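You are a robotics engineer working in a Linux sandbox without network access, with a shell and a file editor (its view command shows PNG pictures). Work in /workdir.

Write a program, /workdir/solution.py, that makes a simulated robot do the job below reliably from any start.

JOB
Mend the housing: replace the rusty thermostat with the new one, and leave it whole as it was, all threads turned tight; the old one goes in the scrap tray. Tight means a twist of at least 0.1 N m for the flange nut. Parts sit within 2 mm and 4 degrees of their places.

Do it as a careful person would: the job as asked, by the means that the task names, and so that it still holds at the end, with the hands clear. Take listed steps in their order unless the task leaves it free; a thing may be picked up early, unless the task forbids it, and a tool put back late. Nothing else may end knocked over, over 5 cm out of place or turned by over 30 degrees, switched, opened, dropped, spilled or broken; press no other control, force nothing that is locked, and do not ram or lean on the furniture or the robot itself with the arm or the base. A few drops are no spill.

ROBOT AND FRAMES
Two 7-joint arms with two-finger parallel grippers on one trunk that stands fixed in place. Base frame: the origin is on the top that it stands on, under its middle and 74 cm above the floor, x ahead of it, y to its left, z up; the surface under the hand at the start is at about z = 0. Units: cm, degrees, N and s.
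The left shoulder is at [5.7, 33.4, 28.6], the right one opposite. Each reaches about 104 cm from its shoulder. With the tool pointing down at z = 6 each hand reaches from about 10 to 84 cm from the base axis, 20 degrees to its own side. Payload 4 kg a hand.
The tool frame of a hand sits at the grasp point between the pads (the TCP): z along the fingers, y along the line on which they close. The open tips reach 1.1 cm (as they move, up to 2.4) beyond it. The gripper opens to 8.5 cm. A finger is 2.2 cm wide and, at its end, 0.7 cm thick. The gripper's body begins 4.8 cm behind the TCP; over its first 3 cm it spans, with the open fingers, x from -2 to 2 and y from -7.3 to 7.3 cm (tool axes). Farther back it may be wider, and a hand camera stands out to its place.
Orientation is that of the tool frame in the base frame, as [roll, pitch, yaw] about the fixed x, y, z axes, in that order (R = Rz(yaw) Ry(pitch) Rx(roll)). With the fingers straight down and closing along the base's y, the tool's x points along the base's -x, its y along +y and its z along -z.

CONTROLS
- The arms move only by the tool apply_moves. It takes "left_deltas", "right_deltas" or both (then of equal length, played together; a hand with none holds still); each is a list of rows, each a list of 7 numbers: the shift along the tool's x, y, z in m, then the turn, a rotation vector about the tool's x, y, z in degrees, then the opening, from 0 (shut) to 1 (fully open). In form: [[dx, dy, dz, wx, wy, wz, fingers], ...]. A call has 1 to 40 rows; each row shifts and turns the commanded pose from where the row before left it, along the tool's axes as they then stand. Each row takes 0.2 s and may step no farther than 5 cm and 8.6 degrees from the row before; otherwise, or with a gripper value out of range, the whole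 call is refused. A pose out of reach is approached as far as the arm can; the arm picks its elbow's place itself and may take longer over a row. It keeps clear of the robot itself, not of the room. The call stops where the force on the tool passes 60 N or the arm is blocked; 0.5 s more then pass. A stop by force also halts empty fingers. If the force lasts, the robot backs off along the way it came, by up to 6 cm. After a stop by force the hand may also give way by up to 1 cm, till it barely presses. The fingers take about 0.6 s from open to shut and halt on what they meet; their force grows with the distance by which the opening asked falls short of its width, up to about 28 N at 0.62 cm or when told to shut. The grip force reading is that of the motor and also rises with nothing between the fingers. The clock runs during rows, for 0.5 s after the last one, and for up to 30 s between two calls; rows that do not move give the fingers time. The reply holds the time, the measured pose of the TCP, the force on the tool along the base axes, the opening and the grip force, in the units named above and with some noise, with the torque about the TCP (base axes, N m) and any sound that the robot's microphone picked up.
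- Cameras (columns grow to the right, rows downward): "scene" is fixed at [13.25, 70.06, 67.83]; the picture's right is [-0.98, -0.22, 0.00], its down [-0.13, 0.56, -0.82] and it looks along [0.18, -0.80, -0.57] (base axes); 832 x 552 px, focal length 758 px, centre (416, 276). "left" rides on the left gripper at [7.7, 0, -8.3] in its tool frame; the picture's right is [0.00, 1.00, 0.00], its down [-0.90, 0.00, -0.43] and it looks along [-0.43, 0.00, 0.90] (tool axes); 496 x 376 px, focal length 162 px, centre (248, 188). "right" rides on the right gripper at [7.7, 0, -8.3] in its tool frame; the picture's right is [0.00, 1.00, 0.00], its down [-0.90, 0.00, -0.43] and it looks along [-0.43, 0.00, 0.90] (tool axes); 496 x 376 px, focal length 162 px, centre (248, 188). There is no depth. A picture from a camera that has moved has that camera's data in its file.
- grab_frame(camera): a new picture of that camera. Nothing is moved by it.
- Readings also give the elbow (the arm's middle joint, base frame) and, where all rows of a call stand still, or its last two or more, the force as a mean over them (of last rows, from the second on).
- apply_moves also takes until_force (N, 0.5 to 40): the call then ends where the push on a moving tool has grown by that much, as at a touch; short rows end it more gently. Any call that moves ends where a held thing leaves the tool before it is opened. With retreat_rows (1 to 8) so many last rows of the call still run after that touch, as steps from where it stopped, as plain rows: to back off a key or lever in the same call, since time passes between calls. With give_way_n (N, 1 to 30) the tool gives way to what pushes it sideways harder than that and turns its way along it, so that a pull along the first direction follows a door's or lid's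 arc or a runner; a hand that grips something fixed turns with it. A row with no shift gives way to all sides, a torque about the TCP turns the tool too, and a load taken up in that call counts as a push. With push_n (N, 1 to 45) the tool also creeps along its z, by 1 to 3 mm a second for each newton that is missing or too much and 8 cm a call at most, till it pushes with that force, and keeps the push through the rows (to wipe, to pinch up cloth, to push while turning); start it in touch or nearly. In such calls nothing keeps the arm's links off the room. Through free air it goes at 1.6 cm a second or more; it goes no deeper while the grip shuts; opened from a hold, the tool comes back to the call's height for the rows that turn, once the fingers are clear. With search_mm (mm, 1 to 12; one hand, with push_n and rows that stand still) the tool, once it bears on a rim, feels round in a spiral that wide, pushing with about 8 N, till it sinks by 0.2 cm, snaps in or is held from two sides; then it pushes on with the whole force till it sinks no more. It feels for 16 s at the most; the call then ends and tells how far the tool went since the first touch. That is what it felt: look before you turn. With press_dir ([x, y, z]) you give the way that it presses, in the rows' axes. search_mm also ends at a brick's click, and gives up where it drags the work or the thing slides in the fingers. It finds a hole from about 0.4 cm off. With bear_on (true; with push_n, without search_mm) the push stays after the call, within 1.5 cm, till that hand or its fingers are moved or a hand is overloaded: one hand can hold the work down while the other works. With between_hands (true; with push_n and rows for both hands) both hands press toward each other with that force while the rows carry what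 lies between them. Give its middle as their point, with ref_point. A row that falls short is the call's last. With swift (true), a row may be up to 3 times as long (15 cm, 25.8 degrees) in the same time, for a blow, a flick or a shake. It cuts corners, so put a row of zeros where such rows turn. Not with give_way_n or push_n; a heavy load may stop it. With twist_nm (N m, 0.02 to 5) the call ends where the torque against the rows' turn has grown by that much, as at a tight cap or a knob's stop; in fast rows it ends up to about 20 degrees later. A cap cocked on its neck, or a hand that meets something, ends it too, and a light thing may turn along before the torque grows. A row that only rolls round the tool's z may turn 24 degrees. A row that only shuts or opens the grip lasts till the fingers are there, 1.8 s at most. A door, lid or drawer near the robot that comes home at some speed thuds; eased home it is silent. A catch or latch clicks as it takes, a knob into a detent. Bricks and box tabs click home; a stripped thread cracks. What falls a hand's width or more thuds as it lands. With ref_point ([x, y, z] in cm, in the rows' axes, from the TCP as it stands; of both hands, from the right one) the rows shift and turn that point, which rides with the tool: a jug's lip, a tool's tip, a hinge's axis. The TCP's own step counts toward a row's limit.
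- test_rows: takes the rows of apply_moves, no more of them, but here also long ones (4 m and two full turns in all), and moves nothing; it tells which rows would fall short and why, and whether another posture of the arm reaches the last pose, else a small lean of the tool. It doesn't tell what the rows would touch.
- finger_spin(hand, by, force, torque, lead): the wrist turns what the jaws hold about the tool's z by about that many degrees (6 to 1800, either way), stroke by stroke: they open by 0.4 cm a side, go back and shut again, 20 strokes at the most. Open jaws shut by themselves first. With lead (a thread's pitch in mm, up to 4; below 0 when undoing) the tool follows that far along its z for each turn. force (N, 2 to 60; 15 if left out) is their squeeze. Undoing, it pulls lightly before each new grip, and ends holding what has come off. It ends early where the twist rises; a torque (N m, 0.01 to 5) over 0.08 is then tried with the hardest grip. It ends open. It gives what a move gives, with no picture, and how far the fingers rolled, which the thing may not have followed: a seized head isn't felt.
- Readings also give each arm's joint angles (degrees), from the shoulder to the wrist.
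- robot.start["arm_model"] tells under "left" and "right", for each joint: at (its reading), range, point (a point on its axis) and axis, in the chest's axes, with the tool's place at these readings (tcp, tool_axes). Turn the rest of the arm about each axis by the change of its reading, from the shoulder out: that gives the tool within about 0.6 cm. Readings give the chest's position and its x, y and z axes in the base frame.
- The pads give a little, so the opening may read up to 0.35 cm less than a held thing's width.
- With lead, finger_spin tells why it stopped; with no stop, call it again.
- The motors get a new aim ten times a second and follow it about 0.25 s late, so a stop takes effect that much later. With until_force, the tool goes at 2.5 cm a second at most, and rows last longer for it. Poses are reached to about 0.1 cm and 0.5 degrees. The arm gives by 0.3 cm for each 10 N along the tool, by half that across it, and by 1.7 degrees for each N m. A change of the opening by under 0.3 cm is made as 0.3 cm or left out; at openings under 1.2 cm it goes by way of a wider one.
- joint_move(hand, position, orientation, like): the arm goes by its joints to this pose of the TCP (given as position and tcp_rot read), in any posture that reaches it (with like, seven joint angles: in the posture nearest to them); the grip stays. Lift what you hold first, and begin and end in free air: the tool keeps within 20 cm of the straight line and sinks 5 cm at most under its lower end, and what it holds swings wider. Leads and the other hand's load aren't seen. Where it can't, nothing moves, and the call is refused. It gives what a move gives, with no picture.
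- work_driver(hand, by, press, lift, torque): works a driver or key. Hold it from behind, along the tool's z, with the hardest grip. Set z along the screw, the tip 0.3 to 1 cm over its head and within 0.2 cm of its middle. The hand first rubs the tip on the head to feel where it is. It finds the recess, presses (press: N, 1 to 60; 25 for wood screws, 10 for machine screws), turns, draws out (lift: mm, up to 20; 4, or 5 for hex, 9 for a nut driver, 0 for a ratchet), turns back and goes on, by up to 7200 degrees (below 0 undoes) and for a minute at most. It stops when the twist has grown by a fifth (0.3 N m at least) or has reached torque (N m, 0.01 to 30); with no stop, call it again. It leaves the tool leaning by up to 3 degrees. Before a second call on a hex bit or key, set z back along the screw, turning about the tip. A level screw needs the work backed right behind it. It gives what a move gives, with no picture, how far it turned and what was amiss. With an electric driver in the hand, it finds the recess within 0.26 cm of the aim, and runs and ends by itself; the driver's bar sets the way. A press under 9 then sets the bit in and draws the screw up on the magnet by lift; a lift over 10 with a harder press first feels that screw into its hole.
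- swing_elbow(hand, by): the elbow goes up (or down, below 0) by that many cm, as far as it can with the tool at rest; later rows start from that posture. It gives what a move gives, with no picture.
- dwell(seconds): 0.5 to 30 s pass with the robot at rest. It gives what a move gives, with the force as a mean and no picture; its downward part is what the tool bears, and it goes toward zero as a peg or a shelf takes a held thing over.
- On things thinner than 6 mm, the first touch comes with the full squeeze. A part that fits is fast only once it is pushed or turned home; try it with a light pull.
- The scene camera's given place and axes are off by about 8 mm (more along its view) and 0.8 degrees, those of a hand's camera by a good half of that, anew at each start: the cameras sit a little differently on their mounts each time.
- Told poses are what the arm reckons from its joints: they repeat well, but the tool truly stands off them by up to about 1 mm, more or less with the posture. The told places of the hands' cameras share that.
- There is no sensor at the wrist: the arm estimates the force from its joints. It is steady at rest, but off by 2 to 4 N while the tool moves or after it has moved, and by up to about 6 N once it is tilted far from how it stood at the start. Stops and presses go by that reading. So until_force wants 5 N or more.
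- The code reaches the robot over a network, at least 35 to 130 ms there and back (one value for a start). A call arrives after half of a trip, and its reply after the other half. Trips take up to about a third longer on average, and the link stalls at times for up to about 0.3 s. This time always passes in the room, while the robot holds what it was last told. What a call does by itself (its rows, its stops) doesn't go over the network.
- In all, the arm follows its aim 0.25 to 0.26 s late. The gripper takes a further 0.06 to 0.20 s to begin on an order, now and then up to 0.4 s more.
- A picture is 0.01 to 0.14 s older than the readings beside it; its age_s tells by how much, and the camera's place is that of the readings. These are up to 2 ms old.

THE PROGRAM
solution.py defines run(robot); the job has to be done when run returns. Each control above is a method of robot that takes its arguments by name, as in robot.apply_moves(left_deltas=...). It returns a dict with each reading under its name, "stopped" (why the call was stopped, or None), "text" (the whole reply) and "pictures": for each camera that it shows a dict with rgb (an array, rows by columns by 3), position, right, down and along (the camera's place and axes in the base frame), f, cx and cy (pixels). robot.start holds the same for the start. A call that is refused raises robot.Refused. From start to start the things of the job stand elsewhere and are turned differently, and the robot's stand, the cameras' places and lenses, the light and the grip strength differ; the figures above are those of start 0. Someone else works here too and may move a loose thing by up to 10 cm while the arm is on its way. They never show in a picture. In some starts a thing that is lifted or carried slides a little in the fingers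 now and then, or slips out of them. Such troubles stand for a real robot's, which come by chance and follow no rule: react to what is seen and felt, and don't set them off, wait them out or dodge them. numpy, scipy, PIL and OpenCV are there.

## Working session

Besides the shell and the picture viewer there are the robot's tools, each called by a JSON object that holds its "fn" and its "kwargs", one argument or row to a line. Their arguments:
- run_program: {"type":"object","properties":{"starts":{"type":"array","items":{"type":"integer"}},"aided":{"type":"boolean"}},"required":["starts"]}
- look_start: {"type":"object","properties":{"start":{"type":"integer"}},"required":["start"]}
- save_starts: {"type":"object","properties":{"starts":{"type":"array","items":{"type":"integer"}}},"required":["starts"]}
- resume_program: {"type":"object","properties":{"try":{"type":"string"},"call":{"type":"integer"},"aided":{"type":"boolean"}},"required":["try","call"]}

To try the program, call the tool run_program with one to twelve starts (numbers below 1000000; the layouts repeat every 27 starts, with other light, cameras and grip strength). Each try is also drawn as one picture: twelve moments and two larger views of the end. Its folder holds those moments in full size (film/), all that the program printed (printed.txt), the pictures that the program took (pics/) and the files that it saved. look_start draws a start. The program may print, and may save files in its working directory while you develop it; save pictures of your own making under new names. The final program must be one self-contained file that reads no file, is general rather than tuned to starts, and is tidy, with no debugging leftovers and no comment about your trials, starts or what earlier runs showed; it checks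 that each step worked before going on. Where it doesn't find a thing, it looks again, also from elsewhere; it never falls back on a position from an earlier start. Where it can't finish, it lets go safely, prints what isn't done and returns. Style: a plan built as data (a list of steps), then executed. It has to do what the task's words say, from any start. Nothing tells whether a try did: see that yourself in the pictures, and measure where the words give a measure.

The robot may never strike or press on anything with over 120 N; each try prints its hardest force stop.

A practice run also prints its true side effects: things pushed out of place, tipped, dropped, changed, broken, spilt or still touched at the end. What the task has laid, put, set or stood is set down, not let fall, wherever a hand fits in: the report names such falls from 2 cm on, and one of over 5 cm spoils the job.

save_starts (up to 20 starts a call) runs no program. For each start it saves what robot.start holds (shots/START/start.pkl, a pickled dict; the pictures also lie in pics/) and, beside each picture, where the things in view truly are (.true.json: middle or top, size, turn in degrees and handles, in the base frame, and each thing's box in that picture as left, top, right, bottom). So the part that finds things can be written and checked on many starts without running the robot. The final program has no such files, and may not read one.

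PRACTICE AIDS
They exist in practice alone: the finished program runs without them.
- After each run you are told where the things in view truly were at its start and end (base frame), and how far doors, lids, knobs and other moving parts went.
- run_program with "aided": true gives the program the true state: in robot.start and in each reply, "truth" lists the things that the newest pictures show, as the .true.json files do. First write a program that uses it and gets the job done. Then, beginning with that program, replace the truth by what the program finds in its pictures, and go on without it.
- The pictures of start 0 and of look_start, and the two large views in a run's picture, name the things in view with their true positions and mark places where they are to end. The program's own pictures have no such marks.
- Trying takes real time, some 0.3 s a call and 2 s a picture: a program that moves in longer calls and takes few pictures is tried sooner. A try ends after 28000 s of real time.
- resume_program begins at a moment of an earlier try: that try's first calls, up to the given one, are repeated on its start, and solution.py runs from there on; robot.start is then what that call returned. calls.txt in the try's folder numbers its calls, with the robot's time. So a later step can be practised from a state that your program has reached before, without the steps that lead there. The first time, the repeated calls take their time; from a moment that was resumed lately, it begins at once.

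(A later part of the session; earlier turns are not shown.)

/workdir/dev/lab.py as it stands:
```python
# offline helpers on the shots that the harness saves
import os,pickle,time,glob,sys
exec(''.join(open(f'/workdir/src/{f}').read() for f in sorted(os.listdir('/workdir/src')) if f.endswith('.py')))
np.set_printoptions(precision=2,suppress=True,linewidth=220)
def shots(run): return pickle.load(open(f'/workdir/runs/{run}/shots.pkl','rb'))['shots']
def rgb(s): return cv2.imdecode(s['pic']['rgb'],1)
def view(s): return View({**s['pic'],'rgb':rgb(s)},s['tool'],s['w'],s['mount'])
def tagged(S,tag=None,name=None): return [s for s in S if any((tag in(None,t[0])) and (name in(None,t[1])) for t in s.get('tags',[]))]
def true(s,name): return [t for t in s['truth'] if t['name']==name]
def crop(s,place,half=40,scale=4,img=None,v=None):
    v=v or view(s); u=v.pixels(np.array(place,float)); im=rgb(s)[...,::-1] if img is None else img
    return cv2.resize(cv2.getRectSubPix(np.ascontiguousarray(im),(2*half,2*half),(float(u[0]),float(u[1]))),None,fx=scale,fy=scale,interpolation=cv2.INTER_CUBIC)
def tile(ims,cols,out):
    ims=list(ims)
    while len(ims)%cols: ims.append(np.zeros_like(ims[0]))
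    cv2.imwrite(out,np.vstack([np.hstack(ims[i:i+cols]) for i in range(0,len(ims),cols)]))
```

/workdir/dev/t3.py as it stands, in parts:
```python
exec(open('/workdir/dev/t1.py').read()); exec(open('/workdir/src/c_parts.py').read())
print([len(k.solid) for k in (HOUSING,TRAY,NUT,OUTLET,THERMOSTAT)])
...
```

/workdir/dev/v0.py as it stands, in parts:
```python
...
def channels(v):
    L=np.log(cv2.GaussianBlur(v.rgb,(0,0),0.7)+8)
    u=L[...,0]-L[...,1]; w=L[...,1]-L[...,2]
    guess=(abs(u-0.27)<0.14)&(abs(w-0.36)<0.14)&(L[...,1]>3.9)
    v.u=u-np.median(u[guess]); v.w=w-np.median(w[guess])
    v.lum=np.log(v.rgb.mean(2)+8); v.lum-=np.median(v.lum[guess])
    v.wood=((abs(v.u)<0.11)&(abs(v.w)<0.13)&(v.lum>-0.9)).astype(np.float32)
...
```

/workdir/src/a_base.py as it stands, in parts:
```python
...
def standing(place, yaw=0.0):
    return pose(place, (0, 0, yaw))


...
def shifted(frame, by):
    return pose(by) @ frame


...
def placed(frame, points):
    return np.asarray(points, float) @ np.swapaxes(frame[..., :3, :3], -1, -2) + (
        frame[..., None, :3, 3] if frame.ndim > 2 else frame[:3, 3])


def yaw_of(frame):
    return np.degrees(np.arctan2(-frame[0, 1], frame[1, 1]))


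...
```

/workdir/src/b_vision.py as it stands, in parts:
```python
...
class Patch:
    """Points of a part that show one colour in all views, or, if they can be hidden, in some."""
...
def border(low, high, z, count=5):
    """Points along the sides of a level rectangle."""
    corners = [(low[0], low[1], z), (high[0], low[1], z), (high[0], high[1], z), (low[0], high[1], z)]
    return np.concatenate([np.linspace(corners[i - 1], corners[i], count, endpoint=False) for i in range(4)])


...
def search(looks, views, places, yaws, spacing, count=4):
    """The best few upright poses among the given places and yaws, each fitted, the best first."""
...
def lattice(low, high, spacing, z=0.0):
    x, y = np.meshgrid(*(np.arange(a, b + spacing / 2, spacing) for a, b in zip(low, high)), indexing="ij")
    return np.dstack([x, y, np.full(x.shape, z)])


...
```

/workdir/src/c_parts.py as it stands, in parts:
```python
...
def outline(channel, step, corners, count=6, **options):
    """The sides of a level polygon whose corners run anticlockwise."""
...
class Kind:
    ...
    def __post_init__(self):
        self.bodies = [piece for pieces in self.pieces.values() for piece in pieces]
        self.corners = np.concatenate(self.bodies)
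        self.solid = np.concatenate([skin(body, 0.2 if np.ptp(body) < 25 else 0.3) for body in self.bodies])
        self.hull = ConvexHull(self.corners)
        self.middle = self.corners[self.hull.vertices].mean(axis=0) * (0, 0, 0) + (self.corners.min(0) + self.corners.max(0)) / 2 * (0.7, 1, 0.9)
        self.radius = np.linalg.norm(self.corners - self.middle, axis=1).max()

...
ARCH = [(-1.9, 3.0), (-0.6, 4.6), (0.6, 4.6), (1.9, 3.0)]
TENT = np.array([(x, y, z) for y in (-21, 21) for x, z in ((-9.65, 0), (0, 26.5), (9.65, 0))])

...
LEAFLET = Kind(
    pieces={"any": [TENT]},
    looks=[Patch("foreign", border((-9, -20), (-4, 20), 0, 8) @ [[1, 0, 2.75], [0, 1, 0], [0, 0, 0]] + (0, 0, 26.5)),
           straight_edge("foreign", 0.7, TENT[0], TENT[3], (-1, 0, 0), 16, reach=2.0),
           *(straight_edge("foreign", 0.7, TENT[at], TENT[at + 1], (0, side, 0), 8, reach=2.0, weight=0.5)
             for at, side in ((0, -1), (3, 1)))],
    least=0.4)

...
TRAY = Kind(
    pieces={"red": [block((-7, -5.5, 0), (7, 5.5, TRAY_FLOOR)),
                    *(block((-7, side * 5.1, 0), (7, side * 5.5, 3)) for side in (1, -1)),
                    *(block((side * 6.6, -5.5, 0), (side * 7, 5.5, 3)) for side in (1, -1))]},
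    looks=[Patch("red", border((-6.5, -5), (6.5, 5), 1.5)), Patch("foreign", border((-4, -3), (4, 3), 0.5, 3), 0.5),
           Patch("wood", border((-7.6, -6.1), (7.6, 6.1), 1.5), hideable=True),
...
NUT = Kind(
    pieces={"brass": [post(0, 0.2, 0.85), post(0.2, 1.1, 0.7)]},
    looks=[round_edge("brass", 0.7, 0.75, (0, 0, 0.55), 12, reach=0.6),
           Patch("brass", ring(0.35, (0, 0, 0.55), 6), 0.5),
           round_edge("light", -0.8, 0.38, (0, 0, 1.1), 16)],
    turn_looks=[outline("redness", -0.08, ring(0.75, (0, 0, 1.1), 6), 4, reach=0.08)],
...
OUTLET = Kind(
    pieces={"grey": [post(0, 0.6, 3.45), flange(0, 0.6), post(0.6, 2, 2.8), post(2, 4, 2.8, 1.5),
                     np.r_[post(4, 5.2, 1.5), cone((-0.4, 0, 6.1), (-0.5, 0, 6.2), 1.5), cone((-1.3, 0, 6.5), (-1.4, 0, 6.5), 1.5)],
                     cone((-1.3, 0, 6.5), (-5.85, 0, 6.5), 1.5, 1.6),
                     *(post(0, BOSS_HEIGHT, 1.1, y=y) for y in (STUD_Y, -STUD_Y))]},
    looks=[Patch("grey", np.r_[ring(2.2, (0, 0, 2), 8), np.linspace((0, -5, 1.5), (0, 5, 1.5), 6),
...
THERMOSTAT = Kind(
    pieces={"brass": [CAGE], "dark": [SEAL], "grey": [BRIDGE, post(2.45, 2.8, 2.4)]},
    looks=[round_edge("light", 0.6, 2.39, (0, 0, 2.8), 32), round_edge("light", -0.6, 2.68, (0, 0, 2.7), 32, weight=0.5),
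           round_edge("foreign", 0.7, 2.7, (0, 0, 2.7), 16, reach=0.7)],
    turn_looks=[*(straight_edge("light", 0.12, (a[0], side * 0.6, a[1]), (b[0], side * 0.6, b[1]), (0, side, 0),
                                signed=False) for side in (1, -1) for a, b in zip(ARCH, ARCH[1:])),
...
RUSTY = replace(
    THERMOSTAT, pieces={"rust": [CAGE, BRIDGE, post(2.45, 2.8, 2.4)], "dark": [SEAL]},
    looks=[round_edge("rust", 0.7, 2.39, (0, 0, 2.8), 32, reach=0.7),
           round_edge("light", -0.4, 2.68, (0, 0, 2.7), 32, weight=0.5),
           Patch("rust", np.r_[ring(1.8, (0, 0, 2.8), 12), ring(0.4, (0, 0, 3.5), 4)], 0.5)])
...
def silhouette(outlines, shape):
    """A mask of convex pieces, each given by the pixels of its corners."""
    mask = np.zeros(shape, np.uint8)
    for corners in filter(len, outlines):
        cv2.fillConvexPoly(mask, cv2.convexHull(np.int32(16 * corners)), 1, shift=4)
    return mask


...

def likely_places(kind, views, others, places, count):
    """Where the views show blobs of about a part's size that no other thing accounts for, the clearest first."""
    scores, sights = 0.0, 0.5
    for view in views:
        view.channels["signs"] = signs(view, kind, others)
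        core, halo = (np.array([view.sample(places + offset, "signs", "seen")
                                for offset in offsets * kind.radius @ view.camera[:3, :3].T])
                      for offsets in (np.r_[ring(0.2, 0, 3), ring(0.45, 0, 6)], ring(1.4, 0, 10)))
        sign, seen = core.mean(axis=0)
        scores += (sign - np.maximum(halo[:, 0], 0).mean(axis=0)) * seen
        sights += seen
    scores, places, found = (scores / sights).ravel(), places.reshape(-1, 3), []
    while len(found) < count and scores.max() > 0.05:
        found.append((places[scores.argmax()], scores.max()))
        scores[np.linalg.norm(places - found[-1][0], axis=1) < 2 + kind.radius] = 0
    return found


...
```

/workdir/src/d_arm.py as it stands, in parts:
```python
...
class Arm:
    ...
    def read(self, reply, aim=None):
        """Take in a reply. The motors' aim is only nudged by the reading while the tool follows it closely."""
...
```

```bash
cd /workdir && python3 - <<'E'
p='src/c_parts.py'; s=open(p).read()
s=s.replace("(0, 26.5), (9.65, 0))])","(5, 26.5), (9.65, 0))])").replace("for y in (-21, 21) for","for y in (-21.2, 21.2) for")
s=s.replace('''    pieces={"any": [TENT]},
    looks=[Patch("foreign", border((-9, -20), (-4, 20), 0, 8) @ [[1, 0, 2.75], [0, 1, 0], [0, 0, 0]] + (0, 0, 26.5)),''','''    pieces={"any": [1.04 * TENT]},
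    looks=[Patch("foreign", TENT[0] + border((0.03, 0.02), (0.6, 0.98), 0, 8)[:, :2] @ (TENT[[1, 3]] - TENT[0])),''')
s=s.replace("for at, side in ((0, -1), (3, 1)))],\n    least=0.4)","for at, side in ((0, -1), (3, 1)))],\n    least=0.3)")
s=s.replace('''        self.hull = ConvexHull(self.corners)
        self.middle = self.corners[self.hull.vertices].mean(axis=0) * (0, 0, 0) + (self.corners.min(0) + self.corners.max(0)) / 2 * (0.7, 1, 0.9)
''','''        self.hull = ConvexHull(self.corners)
        self.middle = (self.corners.min(axis=0) + self.corners.max(axis=0)) / 2 * 0.85
''')
s=s.replace('''def likely_places(''','''def is_gone(view, kind, frame):
    """Whether the view shows bare wood over much of the outline that a thing would have."""
    wood = view.channels["wood"] * view.channels["seen"]
    mask = silhouette([view.outline(placed(frame, body)) for body in kind.bodies], wood.shape)
    inside = cv2.erode(mask, np.ones((5, 5), np.uint8)) > 0
    return wood[inside].sum() / (inside.sum() + 40)


def likely_places(''')
open(p,'w').write(s)
E
python3 dev/a4.py 2>&1 | tail -3; cat > dev/a10.py <<'E'
exec(open('/workdir/dev/lab.py').read())
KINDS={"tray":TRAY,"first nut":NUT,"second nut":NUT,"outlet":OUTLET,"rusty thermostat":RUSTY,"new thermostat":THERMOSTAT}
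res={}
for run in sorted(glob.glob('/workdir/runs/018_*')):
    S=shots(os.path.basename(run))
    for i,s in enumerate(S):
        if i<18: continue
        v=view(s)
        for n,(p,k,f) in s['things'].items():
            if n in KINDS and k and not f and s['load']!=n: res.setdefault(n,[]).append((round(float(is_gone(v,KINDS[n],p)),2),run[-2:],i,round(float(is_gone(v,KINDS[n],shifted(p,(-3,3,0)))),2)))
for n,r in res.items():
    r.sort(reverse=True); print(n,len(r),[x[:3] for x in r[:8]],'moved',np.percentile([x[3] for x in r],(25,50,75,90)))
E
python3 dev/a10.py; git status >/dev/null 2>&1; sed -i 's/^for s in \[S.*//' dev/a4.py; cat > dev/a4.py <<'E'
exec(open('/workdir/dev/lab.py').read())
for run in sorted(glob.glob('/workdir/runs/01[89]_*')):
    run=os.path.basename(run); S=shots(run)[:18]; V=[view(s) for s in S[:2]]
    tt=[t for s in S for t in true(s,'leaflet')]
    r=search(LEAFLET.looks,V,lattice((44,-40),(80,50),3).reshape(-1,3),np.arange(-45,46,7.5),3,3)
    T=standing((*tt[0]['centre'][:2],0),tt[0]['yaw']+90)
    print(run[-2:],(np.linalg.inv(T)@r[0][0])[:2,3],round(yaw_of(r[0][0])-yaw_of(T),1),round(float(r[0][1]),2),end=' | ')
E
python3 dev/a4.py
```

```text
019_start48 [63.4  7.3] 3 [ 0.07 -0.18] 0.8 [0.42, 0.42, 0.26] [0.48 0.41 0.23 0.5 ] [0.48 0.88 0.4  0.54]
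019_start49 [ 59.9 -12.1] -8 [-0.27  0.56] 0.3 [0.47, 0.47, 0.47] [0.56 0.4  0.61 0.31] [0.56 0.86 0.67 0.48]
019_start50 [62.  13.2] -15 [ 0.39 -0.43] -0.1 [0.47, 0.35, 0.23] [0.52 0.71 0.14 0.24] [0.52 0.81 0.41 0.27]
tray 441 [(0.4, '32', 26), (0.4, '30', 53), (0.39, '32', 25), (0.26, '30', 19), (0.19, '28', 21), (0.18, '29', 31), (0.17, '38', 19), (0.17, '29', 18)] moved [0.03 0.2  0.32 0.43]
new thermostat 270 [(0.97, '34', 37), (0.62, '36', 28), (0.59, '36', 27), (0.35, '34', 20), (0.33, '34', 21), (0.32, '30', 20), (0.29, '30', 21), (0.27, '35', 32)] moved [0.   0.11 0.71 0.87]
first nut 312 [(0.23, '32', 28), (0.22, '37', 22), (0.21, '38', 39), (0.21, '37', 28), (0.21, '37', 26), (0.2, '38', 41), (0.2, '37', 48), (0.2, '37', 23)] moved [0.   0.43 0.65 0.76]
second nut 296 [(0.23, '27', 47), (0.2, '38', 27), (0.19, '37', 27), (0.19, '27', 46), (0.18, '33', 33), (0.18, '32', 36), (0.18, '32', 30), (0.18, '30', 27)] moved [0.   0.43 0.64 0.76]
outlet 165 [(0.71, '38', 42), (0.43, '32', 36), (0.43, '32', 35), (0.19, '36', 47), (0.17, '29', 38), (0.15, '32', 37), (0.14, '32', 38), (0.14, '32', 32)] moved [0.   0.36 0.47 0.58]
rusty thermostat 204 [(0.04, '33', 47), (0.04, '32', 49), (0.04, '29', 44), (0.04, '29', 43), (0.03, '32', 52), (0.03, '29', 52), (0.02, '33', 48), (0.02, '32', 51)] moved [0.   0.   0.   0.06]
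27 [0.19 0.47] 0.2 0.45 | 28 [-0.01 -0.04] -0.7 0.56 | 29 [ 0.41 -0.03] -0.7 0.6 | 30 [-0.09  0.08] 0.3 0.42 | 31 [0.32 0.08] 0.4 0.36 | 32 [0.19 0.2 ] 0.5 0.4 | 33 [-1.13 -0.09] -0.3 0.56 | 34 [-0.75 -0.21] -0.4 0.47 | 35 [-0.23 -0.2 ] -1.1 0.41 | 36 [-0.07 -0.24] 0.1 0.43 | 37 [0.62 0.15] -0.1 0.47 | 38 [-0.28 -1.17] -0.6 0.48 | 39 [-0.25  0.5 ] 0.1 0.5 | 40 [-0.62  0.06] 0.7 0.4 | 41 [-0.23 -0.62] 1.1 0.66 | 42 [-0.03 -0.67] -0.6 0.48 | 43 [-0.04 -0.06] -0.1 0.58 | 44 [-0.35 -0.25] -0.1 0.55 | 45 [-0.25 -0.44] -0.3 0.57 | 46 [0.39 0.26] -0.1 0.53 | 47 [-0.38 -0.5 ] -0.1 0.48 | 48 [ 0.07 -0.18] 0.8 0.42 | 49 [-0.27  0.56] 0.3 0.47 | 50 [ 0.39 -0.43] -0.1 0.47 | 
```

```bash
cd /workdir && python3 - <<'E'
exec(open('/workdir/dev/lab.py').read())
KINDS={"tray":TRAY,"outlet":OUTLET,"new thermostat":THERMOSTAT}
ims=[]
for r,i,n in (('32',26,'tray'),('30',53,'tray'),('36',28,'new thermostat'),('32',36,'outlet')):
    s=shots('018_start'+r)[i]; v=view(s); im=np.ascontiguousarray(rgb(s)[...,::-1]); F=s['things'][n][0]
    w=np.uint8(np.dstack([v.channels['wood']*v.channels['seen']]*3)*255)
    m=silhouette([v.outline(placed(F,b)) for b in KINDS[n].bodies],im.shape[:2])
    for x in (im,w): cv2.drawContours(x,cv2.findContours(m,cv2.RETR_LIST,cv2.CHAIN_APPROX_NONE)[0],-1,(0,255,0),1); ims.append(x)
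tile(ims,2,'/workdir/dev/out/a4.png')
E
```

```text
(no output)
```

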